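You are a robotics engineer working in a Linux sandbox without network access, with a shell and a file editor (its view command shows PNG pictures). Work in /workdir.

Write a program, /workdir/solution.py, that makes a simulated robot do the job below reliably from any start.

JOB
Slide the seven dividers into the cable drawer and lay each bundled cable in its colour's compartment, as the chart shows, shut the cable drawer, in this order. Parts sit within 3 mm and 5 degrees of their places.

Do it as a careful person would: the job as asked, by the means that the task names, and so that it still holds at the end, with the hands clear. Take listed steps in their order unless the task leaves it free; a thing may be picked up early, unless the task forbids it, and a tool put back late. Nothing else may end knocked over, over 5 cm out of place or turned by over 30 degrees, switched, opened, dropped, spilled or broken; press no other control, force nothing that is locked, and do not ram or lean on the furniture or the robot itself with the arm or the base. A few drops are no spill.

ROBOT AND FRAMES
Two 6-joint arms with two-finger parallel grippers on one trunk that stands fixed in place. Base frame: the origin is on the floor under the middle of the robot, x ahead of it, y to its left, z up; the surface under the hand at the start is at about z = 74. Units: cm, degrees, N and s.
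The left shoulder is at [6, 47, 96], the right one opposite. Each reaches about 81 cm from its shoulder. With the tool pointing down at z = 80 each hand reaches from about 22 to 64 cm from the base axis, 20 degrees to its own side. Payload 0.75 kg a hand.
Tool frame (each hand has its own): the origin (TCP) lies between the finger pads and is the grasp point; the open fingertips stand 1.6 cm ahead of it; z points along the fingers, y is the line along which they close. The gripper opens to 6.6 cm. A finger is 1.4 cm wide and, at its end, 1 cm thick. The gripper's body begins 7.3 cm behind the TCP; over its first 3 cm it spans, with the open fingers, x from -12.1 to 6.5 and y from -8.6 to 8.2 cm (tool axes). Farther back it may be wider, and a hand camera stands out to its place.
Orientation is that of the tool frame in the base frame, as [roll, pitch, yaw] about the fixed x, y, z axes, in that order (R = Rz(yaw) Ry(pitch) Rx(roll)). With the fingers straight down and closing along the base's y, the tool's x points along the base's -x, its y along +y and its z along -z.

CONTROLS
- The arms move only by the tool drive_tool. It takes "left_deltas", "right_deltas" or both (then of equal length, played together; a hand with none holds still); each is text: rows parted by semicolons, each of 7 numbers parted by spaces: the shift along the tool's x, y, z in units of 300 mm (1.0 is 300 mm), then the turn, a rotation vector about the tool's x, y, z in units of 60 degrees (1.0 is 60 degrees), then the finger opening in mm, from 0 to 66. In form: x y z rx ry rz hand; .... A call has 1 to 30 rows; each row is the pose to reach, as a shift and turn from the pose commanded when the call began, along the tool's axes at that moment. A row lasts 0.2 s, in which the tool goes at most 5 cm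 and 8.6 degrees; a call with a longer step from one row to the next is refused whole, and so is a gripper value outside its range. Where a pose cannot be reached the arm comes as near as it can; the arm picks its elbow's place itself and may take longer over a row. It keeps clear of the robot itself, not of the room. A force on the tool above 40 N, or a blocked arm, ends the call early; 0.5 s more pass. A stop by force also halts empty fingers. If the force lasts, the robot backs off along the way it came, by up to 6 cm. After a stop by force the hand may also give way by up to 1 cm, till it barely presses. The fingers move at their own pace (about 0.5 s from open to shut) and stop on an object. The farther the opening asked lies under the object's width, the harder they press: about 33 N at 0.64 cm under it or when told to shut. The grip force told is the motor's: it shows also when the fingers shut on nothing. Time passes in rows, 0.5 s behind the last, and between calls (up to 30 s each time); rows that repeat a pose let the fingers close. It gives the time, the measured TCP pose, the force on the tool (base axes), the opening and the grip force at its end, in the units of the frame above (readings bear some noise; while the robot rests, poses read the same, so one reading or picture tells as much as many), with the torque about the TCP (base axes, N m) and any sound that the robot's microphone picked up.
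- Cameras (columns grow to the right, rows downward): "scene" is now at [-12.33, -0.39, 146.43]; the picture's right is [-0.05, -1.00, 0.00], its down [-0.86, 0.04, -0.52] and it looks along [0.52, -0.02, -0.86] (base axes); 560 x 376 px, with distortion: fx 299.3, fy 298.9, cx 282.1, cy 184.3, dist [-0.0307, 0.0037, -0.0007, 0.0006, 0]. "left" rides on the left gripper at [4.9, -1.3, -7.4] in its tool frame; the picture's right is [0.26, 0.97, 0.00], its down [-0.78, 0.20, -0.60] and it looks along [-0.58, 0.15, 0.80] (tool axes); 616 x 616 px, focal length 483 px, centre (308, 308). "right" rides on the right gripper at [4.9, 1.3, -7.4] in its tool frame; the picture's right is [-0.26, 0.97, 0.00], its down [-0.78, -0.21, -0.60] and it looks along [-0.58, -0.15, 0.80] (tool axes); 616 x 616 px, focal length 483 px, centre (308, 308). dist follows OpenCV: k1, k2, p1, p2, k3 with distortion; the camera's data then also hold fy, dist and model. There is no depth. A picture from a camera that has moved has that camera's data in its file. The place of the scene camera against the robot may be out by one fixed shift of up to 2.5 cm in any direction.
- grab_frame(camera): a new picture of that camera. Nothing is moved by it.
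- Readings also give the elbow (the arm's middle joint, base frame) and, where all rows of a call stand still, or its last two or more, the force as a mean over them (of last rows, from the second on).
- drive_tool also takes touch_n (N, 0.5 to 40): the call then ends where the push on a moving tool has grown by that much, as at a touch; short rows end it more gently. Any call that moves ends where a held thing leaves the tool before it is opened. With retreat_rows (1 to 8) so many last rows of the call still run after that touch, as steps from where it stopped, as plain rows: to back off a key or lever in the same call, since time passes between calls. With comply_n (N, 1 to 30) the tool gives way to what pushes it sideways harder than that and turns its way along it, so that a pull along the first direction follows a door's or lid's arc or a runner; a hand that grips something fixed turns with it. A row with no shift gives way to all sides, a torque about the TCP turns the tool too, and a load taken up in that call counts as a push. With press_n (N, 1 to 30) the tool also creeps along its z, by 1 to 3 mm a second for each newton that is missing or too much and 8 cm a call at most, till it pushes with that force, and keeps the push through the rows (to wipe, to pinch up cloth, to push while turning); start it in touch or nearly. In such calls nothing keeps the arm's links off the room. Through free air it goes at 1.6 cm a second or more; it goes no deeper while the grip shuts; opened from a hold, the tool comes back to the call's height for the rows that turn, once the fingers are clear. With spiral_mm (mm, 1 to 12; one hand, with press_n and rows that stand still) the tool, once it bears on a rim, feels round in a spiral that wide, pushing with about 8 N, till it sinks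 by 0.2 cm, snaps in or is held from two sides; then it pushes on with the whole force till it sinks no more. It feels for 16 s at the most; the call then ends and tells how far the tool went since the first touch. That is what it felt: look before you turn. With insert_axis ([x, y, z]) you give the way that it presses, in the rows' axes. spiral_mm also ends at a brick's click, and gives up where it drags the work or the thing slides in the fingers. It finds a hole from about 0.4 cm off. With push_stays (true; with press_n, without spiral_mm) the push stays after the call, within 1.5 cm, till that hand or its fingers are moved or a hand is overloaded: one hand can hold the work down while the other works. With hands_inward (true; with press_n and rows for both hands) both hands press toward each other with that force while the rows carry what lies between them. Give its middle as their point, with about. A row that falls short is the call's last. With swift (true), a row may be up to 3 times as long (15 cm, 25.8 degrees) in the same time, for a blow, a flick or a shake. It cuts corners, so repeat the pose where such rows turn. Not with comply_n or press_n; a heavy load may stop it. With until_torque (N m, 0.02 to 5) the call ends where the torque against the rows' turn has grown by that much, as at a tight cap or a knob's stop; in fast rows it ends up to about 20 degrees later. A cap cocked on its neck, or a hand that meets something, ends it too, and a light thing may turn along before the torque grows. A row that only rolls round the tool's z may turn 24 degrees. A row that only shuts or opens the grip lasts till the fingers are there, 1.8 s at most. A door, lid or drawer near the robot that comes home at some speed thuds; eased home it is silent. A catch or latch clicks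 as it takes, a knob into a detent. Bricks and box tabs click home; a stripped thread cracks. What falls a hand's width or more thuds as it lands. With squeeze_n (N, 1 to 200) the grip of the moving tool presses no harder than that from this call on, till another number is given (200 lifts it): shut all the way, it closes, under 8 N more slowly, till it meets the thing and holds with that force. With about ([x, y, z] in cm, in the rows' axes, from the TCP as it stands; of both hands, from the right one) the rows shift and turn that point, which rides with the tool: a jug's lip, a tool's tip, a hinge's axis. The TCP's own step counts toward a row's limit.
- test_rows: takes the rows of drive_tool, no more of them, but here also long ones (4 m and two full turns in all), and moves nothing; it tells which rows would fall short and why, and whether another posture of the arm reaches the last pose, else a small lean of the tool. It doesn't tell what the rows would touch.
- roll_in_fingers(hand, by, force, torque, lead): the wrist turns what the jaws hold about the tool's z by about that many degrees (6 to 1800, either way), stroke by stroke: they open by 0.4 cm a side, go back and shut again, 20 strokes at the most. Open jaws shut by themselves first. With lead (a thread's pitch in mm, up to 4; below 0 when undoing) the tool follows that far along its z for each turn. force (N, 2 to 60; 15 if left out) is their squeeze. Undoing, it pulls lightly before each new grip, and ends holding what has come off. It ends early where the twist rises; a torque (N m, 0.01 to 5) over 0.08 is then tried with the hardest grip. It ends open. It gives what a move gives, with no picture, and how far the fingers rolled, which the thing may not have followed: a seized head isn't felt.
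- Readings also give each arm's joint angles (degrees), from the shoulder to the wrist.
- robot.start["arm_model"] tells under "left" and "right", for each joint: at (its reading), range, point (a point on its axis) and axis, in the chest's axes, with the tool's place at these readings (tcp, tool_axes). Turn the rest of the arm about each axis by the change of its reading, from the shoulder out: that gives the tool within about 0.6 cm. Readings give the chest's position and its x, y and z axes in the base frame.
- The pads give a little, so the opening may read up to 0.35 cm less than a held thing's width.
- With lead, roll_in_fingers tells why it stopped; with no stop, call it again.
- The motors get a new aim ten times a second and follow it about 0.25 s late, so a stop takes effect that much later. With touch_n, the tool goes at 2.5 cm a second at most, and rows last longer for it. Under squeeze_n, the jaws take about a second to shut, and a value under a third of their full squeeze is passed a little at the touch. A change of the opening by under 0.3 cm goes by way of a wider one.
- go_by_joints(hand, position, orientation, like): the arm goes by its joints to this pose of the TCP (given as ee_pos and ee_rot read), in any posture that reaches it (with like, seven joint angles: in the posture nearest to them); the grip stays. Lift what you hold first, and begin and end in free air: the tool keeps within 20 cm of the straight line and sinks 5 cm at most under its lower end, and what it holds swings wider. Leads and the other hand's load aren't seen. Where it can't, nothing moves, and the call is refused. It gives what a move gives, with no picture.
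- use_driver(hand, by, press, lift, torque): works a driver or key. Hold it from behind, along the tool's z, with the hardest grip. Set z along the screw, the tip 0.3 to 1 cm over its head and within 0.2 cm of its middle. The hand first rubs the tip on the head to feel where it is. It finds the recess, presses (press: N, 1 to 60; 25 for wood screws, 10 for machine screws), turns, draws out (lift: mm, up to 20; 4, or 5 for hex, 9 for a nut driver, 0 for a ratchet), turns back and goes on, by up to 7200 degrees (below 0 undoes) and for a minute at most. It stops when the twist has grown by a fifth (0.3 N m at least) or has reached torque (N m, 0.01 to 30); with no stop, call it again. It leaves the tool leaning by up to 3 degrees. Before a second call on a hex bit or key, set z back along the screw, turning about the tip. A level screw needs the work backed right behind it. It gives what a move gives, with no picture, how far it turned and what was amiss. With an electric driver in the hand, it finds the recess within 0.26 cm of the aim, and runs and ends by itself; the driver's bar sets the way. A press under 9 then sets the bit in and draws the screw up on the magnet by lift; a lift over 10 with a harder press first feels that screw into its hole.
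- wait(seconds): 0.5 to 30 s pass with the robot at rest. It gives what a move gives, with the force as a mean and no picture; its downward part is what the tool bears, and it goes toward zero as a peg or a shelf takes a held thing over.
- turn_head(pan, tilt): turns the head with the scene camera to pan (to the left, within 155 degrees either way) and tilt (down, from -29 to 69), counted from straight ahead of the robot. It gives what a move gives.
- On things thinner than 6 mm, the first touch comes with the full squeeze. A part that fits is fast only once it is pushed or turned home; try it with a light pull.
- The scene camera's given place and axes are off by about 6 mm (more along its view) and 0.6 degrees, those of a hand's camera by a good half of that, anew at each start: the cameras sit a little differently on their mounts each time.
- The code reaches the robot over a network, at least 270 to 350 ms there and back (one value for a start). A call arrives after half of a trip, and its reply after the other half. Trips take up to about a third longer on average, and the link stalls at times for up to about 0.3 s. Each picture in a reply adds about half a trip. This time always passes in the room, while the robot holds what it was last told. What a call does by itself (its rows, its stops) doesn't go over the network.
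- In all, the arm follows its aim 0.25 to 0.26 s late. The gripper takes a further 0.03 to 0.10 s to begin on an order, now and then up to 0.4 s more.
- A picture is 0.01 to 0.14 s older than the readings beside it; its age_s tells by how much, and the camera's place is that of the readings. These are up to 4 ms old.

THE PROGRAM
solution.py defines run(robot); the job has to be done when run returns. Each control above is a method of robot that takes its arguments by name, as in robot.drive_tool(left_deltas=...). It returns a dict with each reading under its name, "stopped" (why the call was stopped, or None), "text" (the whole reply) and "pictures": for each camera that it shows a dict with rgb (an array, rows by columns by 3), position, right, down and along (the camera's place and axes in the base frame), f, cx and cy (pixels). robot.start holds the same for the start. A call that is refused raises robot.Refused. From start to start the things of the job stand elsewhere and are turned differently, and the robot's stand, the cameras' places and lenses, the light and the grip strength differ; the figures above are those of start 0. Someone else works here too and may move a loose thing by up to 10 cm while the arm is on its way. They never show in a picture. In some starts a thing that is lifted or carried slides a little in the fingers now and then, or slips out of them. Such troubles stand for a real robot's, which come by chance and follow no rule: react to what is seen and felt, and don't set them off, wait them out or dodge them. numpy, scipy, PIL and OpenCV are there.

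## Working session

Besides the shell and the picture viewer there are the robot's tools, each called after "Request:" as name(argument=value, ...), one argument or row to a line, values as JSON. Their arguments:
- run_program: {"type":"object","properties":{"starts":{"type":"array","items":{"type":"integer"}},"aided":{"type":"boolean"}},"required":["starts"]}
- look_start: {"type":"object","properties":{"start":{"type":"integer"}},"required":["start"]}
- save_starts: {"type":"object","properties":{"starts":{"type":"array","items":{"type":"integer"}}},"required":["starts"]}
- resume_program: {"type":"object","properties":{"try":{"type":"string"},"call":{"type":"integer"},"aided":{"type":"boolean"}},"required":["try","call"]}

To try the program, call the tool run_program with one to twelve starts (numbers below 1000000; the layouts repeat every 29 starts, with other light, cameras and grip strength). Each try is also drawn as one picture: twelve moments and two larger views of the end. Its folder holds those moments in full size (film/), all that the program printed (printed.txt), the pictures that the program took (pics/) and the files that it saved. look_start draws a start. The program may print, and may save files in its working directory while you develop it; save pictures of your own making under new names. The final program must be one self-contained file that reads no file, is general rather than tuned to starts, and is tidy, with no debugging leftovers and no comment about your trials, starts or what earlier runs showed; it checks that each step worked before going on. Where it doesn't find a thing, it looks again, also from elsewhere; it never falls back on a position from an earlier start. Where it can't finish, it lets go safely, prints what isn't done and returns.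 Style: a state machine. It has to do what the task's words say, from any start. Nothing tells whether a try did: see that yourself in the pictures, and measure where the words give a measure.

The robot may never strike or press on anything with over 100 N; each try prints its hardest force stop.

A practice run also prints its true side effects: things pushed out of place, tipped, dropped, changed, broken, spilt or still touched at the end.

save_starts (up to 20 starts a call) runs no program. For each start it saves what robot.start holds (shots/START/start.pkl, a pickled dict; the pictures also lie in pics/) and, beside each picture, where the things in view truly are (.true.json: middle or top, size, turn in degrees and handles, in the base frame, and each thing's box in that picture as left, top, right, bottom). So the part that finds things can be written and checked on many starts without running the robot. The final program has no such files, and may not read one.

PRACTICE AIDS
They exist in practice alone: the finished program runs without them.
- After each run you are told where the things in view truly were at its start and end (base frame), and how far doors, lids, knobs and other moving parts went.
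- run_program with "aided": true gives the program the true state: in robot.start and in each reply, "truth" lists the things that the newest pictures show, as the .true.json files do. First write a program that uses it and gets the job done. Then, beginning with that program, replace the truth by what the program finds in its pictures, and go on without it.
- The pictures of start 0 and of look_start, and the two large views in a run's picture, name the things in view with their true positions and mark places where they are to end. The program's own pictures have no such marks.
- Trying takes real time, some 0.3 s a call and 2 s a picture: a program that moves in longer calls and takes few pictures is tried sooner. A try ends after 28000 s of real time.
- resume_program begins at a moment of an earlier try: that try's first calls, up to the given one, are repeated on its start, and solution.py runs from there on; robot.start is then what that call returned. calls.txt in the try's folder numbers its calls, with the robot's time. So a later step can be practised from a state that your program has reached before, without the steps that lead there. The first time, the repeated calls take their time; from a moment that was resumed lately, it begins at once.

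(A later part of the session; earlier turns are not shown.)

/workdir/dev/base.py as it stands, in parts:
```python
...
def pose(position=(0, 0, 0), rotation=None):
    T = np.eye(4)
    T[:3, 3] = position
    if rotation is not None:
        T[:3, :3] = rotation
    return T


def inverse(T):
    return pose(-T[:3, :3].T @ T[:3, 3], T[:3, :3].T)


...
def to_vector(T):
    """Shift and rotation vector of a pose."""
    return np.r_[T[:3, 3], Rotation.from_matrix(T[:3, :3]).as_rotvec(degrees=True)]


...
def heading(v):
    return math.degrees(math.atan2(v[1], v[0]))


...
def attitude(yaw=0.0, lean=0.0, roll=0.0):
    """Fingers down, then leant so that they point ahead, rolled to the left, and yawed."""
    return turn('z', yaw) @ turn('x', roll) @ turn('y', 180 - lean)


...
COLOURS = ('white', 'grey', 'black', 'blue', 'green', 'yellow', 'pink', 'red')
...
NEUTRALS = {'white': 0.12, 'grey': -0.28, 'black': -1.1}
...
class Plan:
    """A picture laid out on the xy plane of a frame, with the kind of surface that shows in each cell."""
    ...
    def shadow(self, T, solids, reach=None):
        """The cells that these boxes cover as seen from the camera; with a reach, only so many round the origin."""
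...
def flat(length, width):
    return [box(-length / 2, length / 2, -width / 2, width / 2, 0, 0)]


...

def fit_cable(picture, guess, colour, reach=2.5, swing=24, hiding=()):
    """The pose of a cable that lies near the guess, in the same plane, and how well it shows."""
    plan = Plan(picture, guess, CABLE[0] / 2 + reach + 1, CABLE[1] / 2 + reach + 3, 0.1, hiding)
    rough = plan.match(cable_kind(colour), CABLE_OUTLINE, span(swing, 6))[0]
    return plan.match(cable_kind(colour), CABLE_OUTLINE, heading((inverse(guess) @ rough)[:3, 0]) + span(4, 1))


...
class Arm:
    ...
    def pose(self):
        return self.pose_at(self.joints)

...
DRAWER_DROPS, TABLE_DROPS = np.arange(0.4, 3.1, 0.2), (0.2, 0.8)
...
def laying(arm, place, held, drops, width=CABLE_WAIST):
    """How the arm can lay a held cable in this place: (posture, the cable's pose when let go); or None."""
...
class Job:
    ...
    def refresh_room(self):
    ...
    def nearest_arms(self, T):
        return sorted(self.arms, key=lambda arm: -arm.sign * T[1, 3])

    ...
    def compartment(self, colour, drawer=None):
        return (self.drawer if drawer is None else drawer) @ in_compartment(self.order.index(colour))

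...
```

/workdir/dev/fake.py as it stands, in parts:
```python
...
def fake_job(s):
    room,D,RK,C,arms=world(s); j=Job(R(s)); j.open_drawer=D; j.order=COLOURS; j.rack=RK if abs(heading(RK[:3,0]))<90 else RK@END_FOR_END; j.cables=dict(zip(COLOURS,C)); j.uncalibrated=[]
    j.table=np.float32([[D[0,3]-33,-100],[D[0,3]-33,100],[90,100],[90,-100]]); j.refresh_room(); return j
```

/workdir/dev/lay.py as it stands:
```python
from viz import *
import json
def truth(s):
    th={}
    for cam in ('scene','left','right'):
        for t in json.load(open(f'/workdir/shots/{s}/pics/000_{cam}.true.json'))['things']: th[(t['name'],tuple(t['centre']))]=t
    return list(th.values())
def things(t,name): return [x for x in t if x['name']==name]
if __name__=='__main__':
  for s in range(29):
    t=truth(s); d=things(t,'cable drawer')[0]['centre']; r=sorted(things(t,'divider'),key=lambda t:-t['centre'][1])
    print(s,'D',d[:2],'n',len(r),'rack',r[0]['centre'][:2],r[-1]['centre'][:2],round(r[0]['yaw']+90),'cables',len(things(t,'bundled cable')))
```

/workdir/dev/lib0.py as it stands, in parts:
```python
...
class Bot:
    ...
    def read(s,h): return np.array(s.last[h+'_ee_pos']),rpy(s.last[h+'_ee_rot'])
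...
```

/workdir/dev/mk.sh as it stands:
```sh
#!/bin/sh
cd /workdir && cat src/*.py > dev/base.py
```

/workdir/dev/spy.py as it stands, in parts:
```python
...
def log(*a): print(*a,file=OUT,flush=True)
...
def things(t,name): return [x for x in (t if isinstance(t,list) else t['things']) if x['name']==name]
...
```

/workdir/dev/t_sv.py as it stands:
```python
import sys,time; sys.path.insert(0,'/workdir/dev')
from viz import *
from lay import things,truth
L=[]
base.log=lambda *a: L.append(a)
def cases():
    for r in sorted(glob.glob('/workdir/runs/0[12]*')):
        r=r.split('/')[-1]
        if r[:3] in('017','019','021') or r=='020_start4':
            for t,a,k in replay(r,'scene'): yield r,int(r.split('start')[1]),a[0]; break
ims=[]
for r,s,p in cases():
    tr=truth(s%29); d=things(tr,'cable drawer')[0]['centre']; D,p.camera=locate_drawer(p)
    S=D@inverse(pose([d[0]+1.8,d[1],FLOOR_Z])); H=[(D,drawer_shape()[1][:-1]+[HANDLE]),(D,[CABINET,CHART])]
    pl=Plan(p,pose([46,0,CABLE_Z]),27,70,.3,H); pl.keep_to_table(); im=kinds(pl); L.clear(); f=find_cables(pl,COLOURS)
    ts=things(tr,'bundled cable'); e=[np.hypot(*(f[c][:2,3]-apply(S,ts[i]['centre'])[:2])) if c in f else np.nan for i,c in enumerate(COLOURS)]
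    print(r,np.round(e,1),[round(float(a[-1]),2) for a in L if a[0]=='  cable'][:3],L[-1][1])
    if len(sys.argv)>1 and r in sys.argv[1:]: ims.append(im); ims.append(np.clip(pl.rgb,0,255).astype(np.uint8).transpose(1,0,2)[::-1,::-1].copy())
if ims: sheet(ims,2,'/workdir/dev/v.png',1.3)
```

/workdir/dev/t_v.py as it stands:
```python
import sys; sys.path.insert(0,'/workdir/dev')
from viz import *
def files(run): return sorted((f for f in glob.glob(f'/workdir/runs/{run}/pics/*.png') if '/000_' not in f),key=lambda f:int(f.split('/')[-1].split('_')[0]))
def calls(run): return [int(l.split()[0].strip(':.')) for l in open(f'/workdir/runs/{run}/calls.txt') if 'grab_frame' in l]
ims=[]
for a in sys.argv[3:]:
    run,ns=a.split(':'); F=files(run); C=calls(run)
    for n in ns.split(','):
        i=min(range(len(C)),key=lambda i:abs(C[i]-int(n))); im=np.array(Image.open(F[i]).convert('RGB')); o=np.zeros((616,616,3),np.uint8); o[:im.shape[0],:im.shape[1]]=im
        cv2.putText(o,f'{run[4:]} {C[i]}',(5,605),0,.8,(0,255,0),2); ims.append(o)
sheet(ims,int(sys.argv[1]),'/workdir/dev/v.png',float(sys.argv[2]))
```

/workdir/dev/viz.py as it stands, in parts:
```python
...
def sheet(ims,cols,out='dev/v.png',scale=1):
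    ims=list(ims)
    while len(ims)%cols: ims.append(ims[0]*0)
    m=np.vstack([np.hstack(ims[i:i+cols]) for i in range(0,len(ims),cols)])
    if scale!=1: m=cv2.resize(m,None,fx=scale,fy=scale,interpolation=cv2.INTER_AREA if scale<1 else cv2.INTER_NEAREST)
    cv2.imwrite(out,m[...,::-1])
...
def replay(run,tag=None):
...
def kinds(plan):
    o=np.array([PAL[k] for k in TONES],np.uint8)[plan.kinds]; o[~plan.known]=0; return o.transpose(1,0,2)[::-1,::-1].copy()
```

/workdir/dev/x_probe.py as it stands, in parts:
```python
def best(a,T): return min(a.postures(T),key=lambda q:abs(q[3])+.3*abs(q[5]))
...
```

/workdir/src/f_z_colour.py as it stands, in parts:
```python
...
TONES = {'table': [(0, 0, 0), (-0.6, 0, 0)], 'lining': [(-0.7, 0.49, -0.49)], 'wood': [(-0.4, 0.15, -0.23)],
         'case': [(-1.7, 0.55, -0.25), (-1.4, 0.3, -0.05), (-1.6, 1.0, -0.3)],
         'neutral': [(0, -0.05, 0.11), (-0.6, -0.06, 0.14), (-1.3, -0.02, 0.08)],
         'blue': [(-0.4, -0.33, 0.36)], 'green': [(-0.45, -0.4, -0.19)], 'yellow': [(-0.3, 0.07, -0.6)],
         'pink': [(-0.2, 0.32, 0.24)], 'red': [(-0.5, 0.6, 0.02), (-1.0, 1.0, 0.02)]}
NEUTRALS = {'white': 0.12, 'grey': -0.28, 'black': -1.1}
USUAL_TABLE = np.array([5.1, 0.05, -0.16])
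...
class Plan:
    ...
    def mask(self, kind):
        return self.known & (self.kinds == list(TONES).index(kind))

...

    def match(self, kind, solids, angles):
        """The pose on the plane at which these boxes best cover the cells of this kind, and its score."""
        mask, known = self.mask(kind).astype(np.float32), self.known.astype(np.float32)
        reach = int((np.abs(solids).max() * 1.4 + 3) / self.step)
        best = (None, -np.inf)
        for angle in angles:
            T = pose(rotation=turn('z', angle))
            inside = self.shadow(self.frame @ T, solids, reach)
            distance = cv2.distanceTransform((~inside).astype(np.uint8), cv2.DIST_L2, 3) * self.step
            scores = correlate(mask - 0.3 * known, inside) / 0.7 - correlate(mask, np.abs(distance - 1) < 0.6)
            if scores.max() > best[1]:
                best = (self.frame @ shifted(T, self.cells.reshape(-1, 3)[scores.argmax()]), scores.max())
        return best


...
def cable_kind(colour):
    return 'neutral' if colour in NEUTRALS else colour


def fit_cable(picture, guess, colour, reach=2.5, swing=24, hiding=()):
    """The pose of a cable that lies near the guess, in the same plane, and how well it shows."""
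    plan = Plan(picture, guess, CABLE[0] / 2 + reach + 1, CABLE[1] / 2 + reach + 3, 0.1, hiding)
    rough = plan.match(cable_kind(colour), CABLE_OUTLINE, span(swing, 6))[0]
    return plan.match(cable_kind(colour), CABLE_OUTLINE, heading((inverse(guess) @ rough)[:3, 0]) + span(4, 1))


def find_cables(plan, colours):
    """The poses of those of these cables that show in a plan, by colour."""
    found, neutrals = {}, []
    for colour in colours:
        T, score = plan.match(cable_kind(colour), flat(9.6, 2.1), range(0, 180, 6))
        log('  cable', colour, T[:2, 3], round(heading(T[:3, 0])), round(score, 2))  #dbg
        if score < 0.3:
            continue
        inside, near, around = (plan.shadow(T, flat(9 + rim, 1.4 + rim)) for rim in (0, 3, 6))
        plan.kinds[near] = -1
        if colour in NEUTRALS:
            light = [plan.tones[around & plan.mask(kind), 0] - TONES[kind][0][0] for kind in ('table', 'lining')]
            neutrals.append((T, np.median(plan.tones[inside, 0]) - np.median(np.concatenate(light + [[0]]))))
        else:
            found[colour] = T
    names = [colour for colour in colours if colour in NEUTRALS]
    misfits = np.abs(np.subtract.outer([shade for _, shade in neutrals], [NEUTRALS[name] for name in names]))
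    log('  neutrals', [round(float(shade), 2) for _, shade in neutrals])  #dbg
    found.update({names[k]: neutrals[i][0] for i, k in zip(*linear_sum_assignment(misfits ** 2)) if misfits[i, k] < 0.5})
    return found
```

View /workdir/dev/v.png

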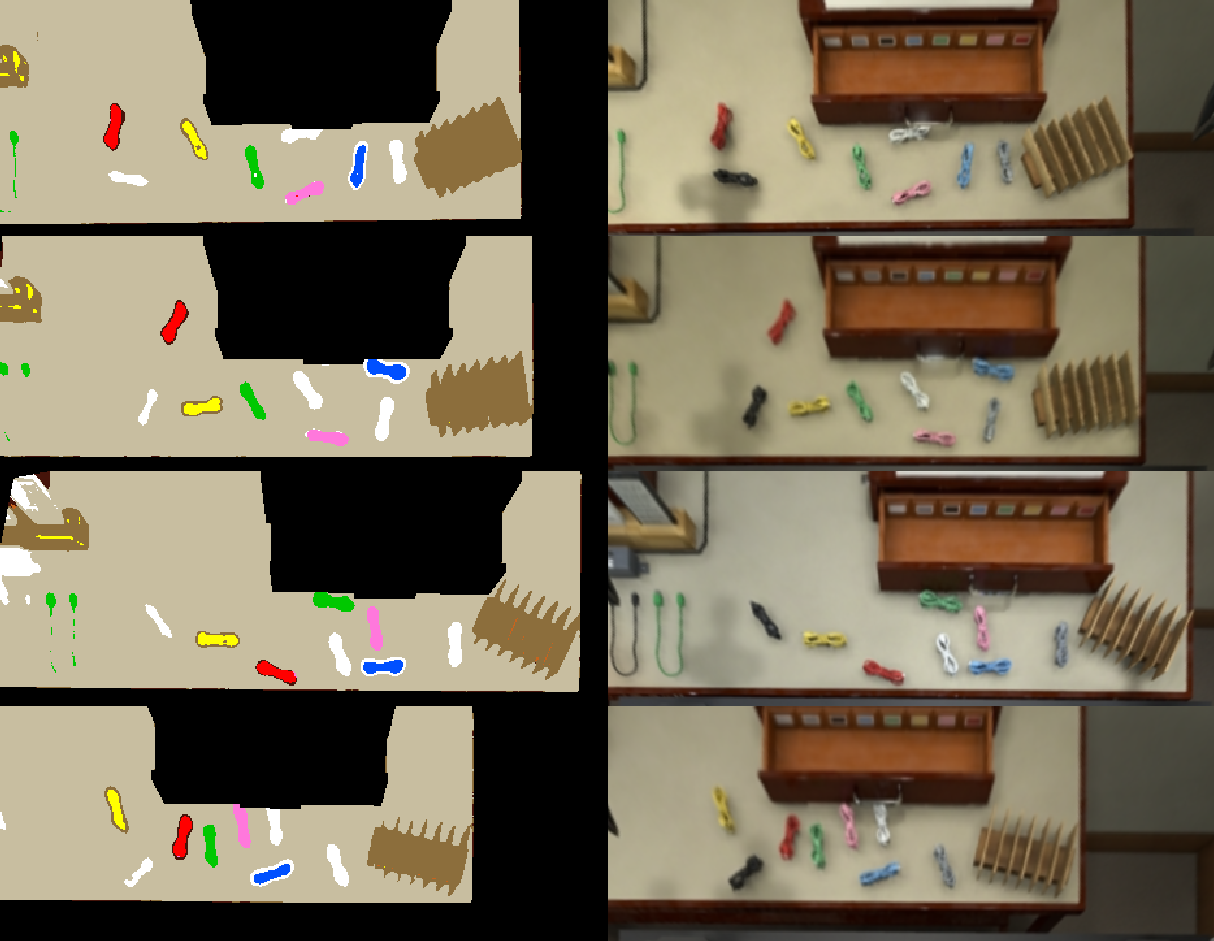

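```bash
cd /workdir && cat > dev/t_bl.py <<'E'
import sys,time; sys.path.insert(0,'/workdir/dev')
from viz import *
from lay import things,truth
base.log=lambda *a:0
ims=[]
for r in ('018_start3','018_start4','021_start3','021_start1'):
    for t,a,k in replay(r,'fit_cable'):
        p,guess,c=a[:3]
        if c not in NEUTRALS or len(ims)>=32: continue
        hid=a[5] if len(a)>5 else k.get('hiding',())
        T,s=fit_cable(*a,**k)
        if r=='021_start1' and c=='black' and len(ims)>29: continue
        pl=Plan(p,T,8,6,0.1,hid); ins=pl.shadow(T,flat(8,1.2)); out=~pl.shadow(T,flat(11,4.5))&pl.known
        print(r,c,round(float(s),2),'in',np.percentile(pl.tones[ins],[25,50,75],axis=0).T.ravel(),'out',np.percentile(pl.tones[out],[2,10,50],axis=0)[:,0],np.median(pl.tones[out],0)[1:])
        ims+=[kinds(pl),np.clip(pl.rgb*1.3,0,255).astype(np.uint8).transpose(1,0,2)[::-1,::-1].copy()]
sheet(ims,8,'/workdir/dev/v.png',1.2)
E
python3 dev/t_bl.py; python3 dev/t_v.py 1 1 020_start4:4; cp dev/v.png dev/c.png; python3 dev/t_bl.py >/dev/null
```

```text
018_start3 white 0.81 in [-0.68 -0.44 -0.27 -0.08 -0.06 -0.05  0.11  0.13  0.15] out [-0.81 -0.49  0.01] [0. 0.]
018_start3 white 0.35 in [ 0.05  0.28  0.4  -0.07 -0.05 -0.03  0.04  0.05  0.07] out [-1.79 -1.53 -0.65] [ 0.48 -0.52]
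018_start3 grey 0.79 in [-0.79 -0.44 -0.11 -0.12 -0.09 -0.07  0.17  0.2   0.23] out [-1.6  -1.44 -0.12] [ 0.   -0.01]
018_start3 black 0.68 in [-1.49 -1.22 -0.94 -0.07 -0.03 -0.01  0.08  0.13  0.18] out [-0.51 -0.36  0.02] [-0.  0.]
018_start3 black 0.41 in [-1.74 -1.38 -1.14 -0.02  0.02  0.16  0.01  0.09  0.12] out [-1.61 -1.42 -0.82] [ 0.51 -0.5 ]
018_start4 white 0.83 in [-0.34  0.08  0.31 -0.07 -0.06 -0.05  0.12  0.14  0.15] out [-2.23 -1.8   0.  ] [ 0. -0.]
021_start3 white 0.83 in [-0.64 -0.4  -0.26 -0.08 -0.07 -0.05  0.11  0.14  0.15] out [-0.8  -0.42  0.01] [0. 0.]
021_start3 white 0.35 in [ 0.01  0.26  0.37 -0.07 -0.05 -0.03  0.12  0.13  0.15] out [-1.96 -1.65 -0.79] [ 0.47 -0.38]
021_start3 grey 0.82 in [-0.61 -0.14  0.05 -0.13 -0.1  -0.07  0.18  0.21  0.24] out [-1.72 -1.54 -0.21] [ 0.   -0.01]
021_start3 grey 0.46 in [-1.17 -0.85 -0.58 -0.07 -0.04  0.    0.11  0.13  0.16] out [-2.37 -1.92 -1.03] [ 0.47 -0.38]
021_start3 black 0.69 in [-1.55 -1.22 -0.96 -0.08 -0.03 -0.01  0.08  0.13  0.18] out [-0.52 -0.36  0.03] [-0.  0.]
021_start3 black 0.4 in [-1.58 -1.26 -0.99 -0.02  0.02  0.15  0.01  0.08  0.11] out [-2.04 -1.74 -0.92] [ 0.49 -0.43]
021_start1 white 0.83 in [-0.4  -0.05  0.29 -0.05 -0.05 -0.04  0.1   0.12  0.13] out [-0.57 -0.39  0.02] [ 0. -0.]
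021_start1 white 0.73 in [-0.36  0.03  0.25 -0.05 -0.04  0.    0.13  0.15  0.15] out [-2.05 -1.82 -1.02] [ 0.49 -0.4 ]
021_start1 grey 0.81 in [-1.01 -0.64 -0.38 -0.08 -0.07 -0.07  0.16  0.17  0.18] out [-1.08 -0.55 -0.01] [ 0. -0.]
021_start1 grey 0.75 in [-0.82 -0.4  -0.2  -0.1  -0.09 -0.06  0.19  0.2   0.2 ] out [-2.19 -1.88 -0.95] [ 0.44 -0.33]
```

View /workdir/dev/v.png

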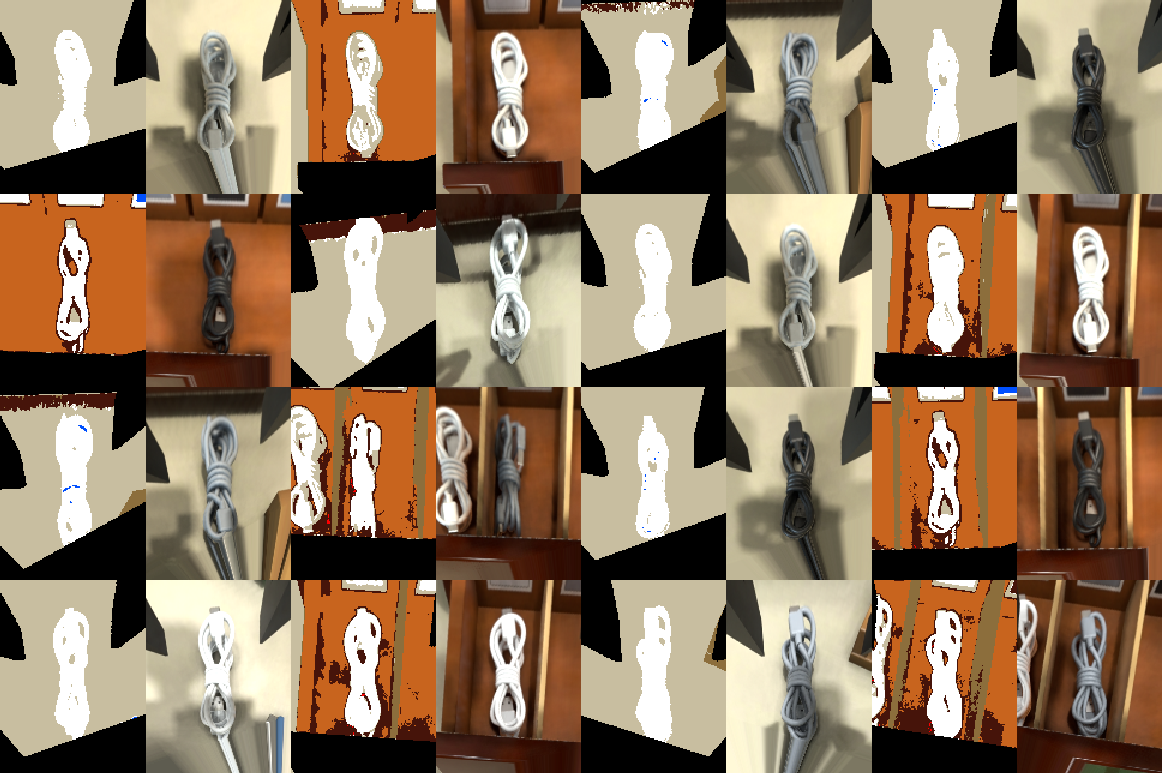

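```bash
cd /workdir && cat > dev/t_lay.py <<'E'
import sys,time; sys.path.insert(0,'/workdir/dev')
from fake import *
seen={}
for s in range(29):
    d=tuple(things(truth(s),'cable drawer')[0]['centre'][:2]); seen.setdefault(d,[]).append(s)
print(seen)
for d,ss in sorted(seen.items()):
    j=fake_job(ss[0]); j.filled=list(range(7)); j.slots=[]; j.cables={}; j.refresh_room(); o=[]
    for c in COLOURS:
        place=j.compartment(c); best={}
        for arm in j.nearest_arms(place)[:2 if abs(place[1,3])<4 else 1]:
            for roll in (0,6,12):
                for lean in (20,26,32,38,44,50):
                    g=pose([0,0,-0.5+lean/300],attitude(0,lean,-arm.sign*roll)); l=laying(arm,place,inverse(g),DRAWER_DROPS)
                    if l:
                        v=to_vector(inverse(place)@l[1]); best[roll]=min(best.get(roll,(9,)),(round(v[2],1),lean,round(-v[0],1)))
                        break
                if roll==0 and best.get(0,(9,))[0]<1.5: break
        o.append(f'y{place[1,3]:.0f}:'+('ok' if best.get(0,(9,))[0]<1.5 else ' '.join(f'r{r}/{b[1]}/{b[0]}' for r,b in best.items())))
    print(d,' | '.join(x for x in o if not x.endswith('ok')),flush=True)
E
python3 dev/t_lay.py
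```

```text
{(53.4, -6.5): [0, 2, 7, 9, 14, 16, 17, 18, 21, 22, 25, 28], (53.4, -16.5): [1], (58.4, 8.5): [3, 5, 6, 24], (58.4, -11.5): [4, 12, 13, 27], (53.4, 3.5): [8, 10, 19, 23, 26], (53.4, 13.5): [11, 15], (53.4, 8.5): [20]}
(53.4, -16.5) 
(53.4, -6.5) 
(53.4, 3.5) 
(53.4, 8.5) 
(53.4, 13.5) 
(58.4, -11.5) y4:r0/38/1.6 r6/32/1.6 r12/26/1.8 | y-2:r0/44/2.0 r6/32/2.2 r12/32/2.0
(58.4, 8.5) y-0:r6/44/2.2 r12/38/2.2
```

```bash
cd /workdir && python3 - <<'E'
def sub(p,a,b,n=1):
    s=open(p).read(); assert s.count(a)>=1,(p,a); open(p,'w').write(s.replace(a,b))
def block(p,a,b,new):
    s=open(p).read(); i=s.index(a); j=len(s) if b is None else s.index(b,i); open(p,'w').write(s[:i]+new+s[j:])
p='src/f_z_colour.py'
sub(p,"'neutral': [(0, -0.05, 0.11), (-0.6, -0.06, 0.14), (-1.3, -0.02, 0.08)],","'neutral': [(0.2, -0.05, 0.09), (-0.6, -0.06, 0.14), (-1.15, -0.01, 0.03), (-1.6, 0.08, 0.04)],")
sub(p,'''    def match(self, kind, solids, angles):''','''    def drop_bulky(self, kind):
        """Leave out patches of this kind that are too wide for a cable."""
        inner = cv2.distanceTransform(self.mask(kind).astype(np.uint8), cv2.DIST_L2, 3) * self.step
        apart = cv2.distanceTransform((inner < 2.7).astype(np.uint8), cv2.DIST_L2, 3) * self.step
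        self.kinds[apart < 5] = -1

    def match(self, kind, solids, angles):''')
sub(p,'''0.1, hiding)
    rough =''','''0.1, hiding)
    plan.drop_bulky(cable_kind(colour))
    rough =''')
block(p,'def find_cables',None,'''def find_cables(plan, colours):
    """The poses of those of these cables that show in a plan, by colour."""
    found, neutrals = {}, []
    names = [colour for colour in colours if colour in NEUTRALS]
    plan.drop_bulky('neutral')
    for colour in [*colours, *names[:1]]:
        T, score = plan.match(cable_kind(colour), flat(9.6, 2.1), range(0, 180, 6))
        log('  cable', colour, T[:2, 3], round(heading(T[:3, 0])), round(score, 2))  #dbg
        if score < 0.35:
            continue
        inside, near, around = (plan.shadow(T, flat(9 + rim, 1.4 + rim)) for rim in (0, 3, 6))
        plan.kinds[near] = -1
        if colour in NEUTRALS:
            light = [plan.tones[around & plan.mask(kind), 0] - TONES[kind][0][0] for kind in ('table', 'lining')]
            neutrals.append((T, np.median(plan.tones[inside, 0]) - np.median(np.concatenate(light + [[0]])), score))
        else:
            found[colour] = T
    if neutrals:
        poses, shades, scores = zip(*neutrals)
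        log('  neutrals', np.array(shades), np.array(scores))  #dbg
        misfits = np.abs(np.subtract.outer(shades, [NEUTRALS[name] for name in names]))
        pairs = zip(*linear_sum_assignment(np.minimum(misfits, 0.5) - 0.5 * np.array(scores)[:, None]))
        found.update({names[k]: poses[i] for i, k in pairs if misfits[i, k] < 0.3})
    return found


''')
sub(p,"NEUTRALS = {'white': 0.12, 'grey': -0.28, 'black': -1.1}","NEUTRALS = {'white': 0.11, 'grey': -0.25, 'black': -1.12}")
E
sh dev/mk.sh; sed -i "s/,L\[-1\]\[1\])/,*L[-1][1:])/" dev/t_sv.py; python3 dev/t_sv.py 021_start1 019_start6 020_start4
```

```text
017_start30 [0.3 0.5 0.3 0.6 0.3 0.6 0.2 0.1] [0.95, 0.89, 0.66] [-0.26  0.07 -1.07 -0.7 ] [0.95 0.89 0.66 0.53]
017_start33 [0.3 0.3 0.4 0.3 0.3 0.4 0.4 0.3] [0.91, 0.9, 0.63] [ 0.1  -0.25 -1.03] [0.91 0.9  0.63]
017_start42 [0.2 0.1 0.3 0.3 0.4 0.4 0.6 0.4] [0.92, 0.84, 0.64] [-0.24  0.13 -1.12 -0.04] [0.92 0.84 0.64 0.37]
017_start46 [0.7 0.5 0.2 0.1 0.2 0.1 0.2 0.1] [0.85, 0.83, 0.73] [ 0.1  -0.23 -1.09] [0.85 0.83 0.73]
017_start68 [0.7 0.  0.4 0.1 0.2 0.3 0.2 0.2] [0.92, 0.91, 0.68] [-0.22  0.12 -1.22] [0.92 0.91 0.68]
017_start73 [0.4 0.1 0.2 0.2 0.1 0.4 0.1 0.2] [0.95, 0.92, 0.66] [-0.22  0.19 -1.17] [0.95 0.92 0.66]
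019_start0 [0.2 0.1 0.6 0.1 0.1 0.2 0.3 0.2] [0.92, 0.78, 0.76] [-0.18 -1.22  0.07] [0.92 0.78 0.76]
019_start1 [0.4 0.6 0.5 0.7 0.2 0.6 0.3 0.3] [0.95, 0.88, 0.64] [-0.27  0.1  -1.11] [0.95 0.88 0.64]
019_start2 [0.3 0.2 0.1 0.1 0.3 0.4 0.  0.1] [0.93, 0.91, 0.54] [-0.23  0.17 -1.18] [0.93 0.91 0.54]
019_start3 [0.2 0.  0.3 0.5 0.5 0.4 0.5 0.2] [0.94, 0.82, 0.67] [-0.15  0.07 -1.06] [0.94 0.82 0.67]
019_start4 [0.1 0.4 0.3 0.2 0.1 0.3 0.3 0.2] [0.91, 0.91, 0.65] [-0.23  0.11 -1.05 -1.5 ] [0.91 0.91 0.65 0.61]
019_start5 [0.7 0.2 0.3 0.3 0.1 0.2 0.2 0.3] [0.95, 0.8, 0.74] [-0.28  0.13 -1.22] [0.95 0.8  0.74]
019_start6 [0.1 0.3 0.3 0.5 0.3 0.3 0.1 0.1] [0.92, 0.89, 0.49] [-0.24  0.08 -1.05] [0.92 0.89 0.49]
019_start7 [0.6 0.3 0.1 0.4 0.3 0.8 0.4 0.2] [0.93, 0.87, 0.63] [-0.26  0.19 -1.09] [0.93 0.87 0.63]
020_start4 [0.1 0.  0.6 0.1 0.2 0.2 0.2 0.3] [0.91, 0.88, 0.64] [ 0.13 -0.27 -1.06 -1.48] [0.91 0.88 0.64 0.59]
021_start1 [0.4 0.6 0.2 0.7 0.2 0.7 0.4 0.2] [0.94, 0.88, 0.66] [-0.28  0.08 -1.11] [0.94 0.88 0.66]
021_start17 [0.7 0.4 0.2 0.1 0.  0.1 0.1 0.6] [0.89, 0.89, 0.76] [ 0.07 -0.21 -1.08] [0.89 0.89 0.76]
021_start3 [0.1 0.1 0.3 0.5 0.4 0.5 0.4 0.3] [0.97, 0.82, 0.71] [-0.17  0.04 -1.09] [0.97 0.82 0.71]
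021_start5 [0.7 0.3 0.5 0.5 0.2 0.  0.2 0.5] [0.91, 0.77, 0.7] [-0.28  0.12 -1.22] [0.91 0.77 0.7 ]
```

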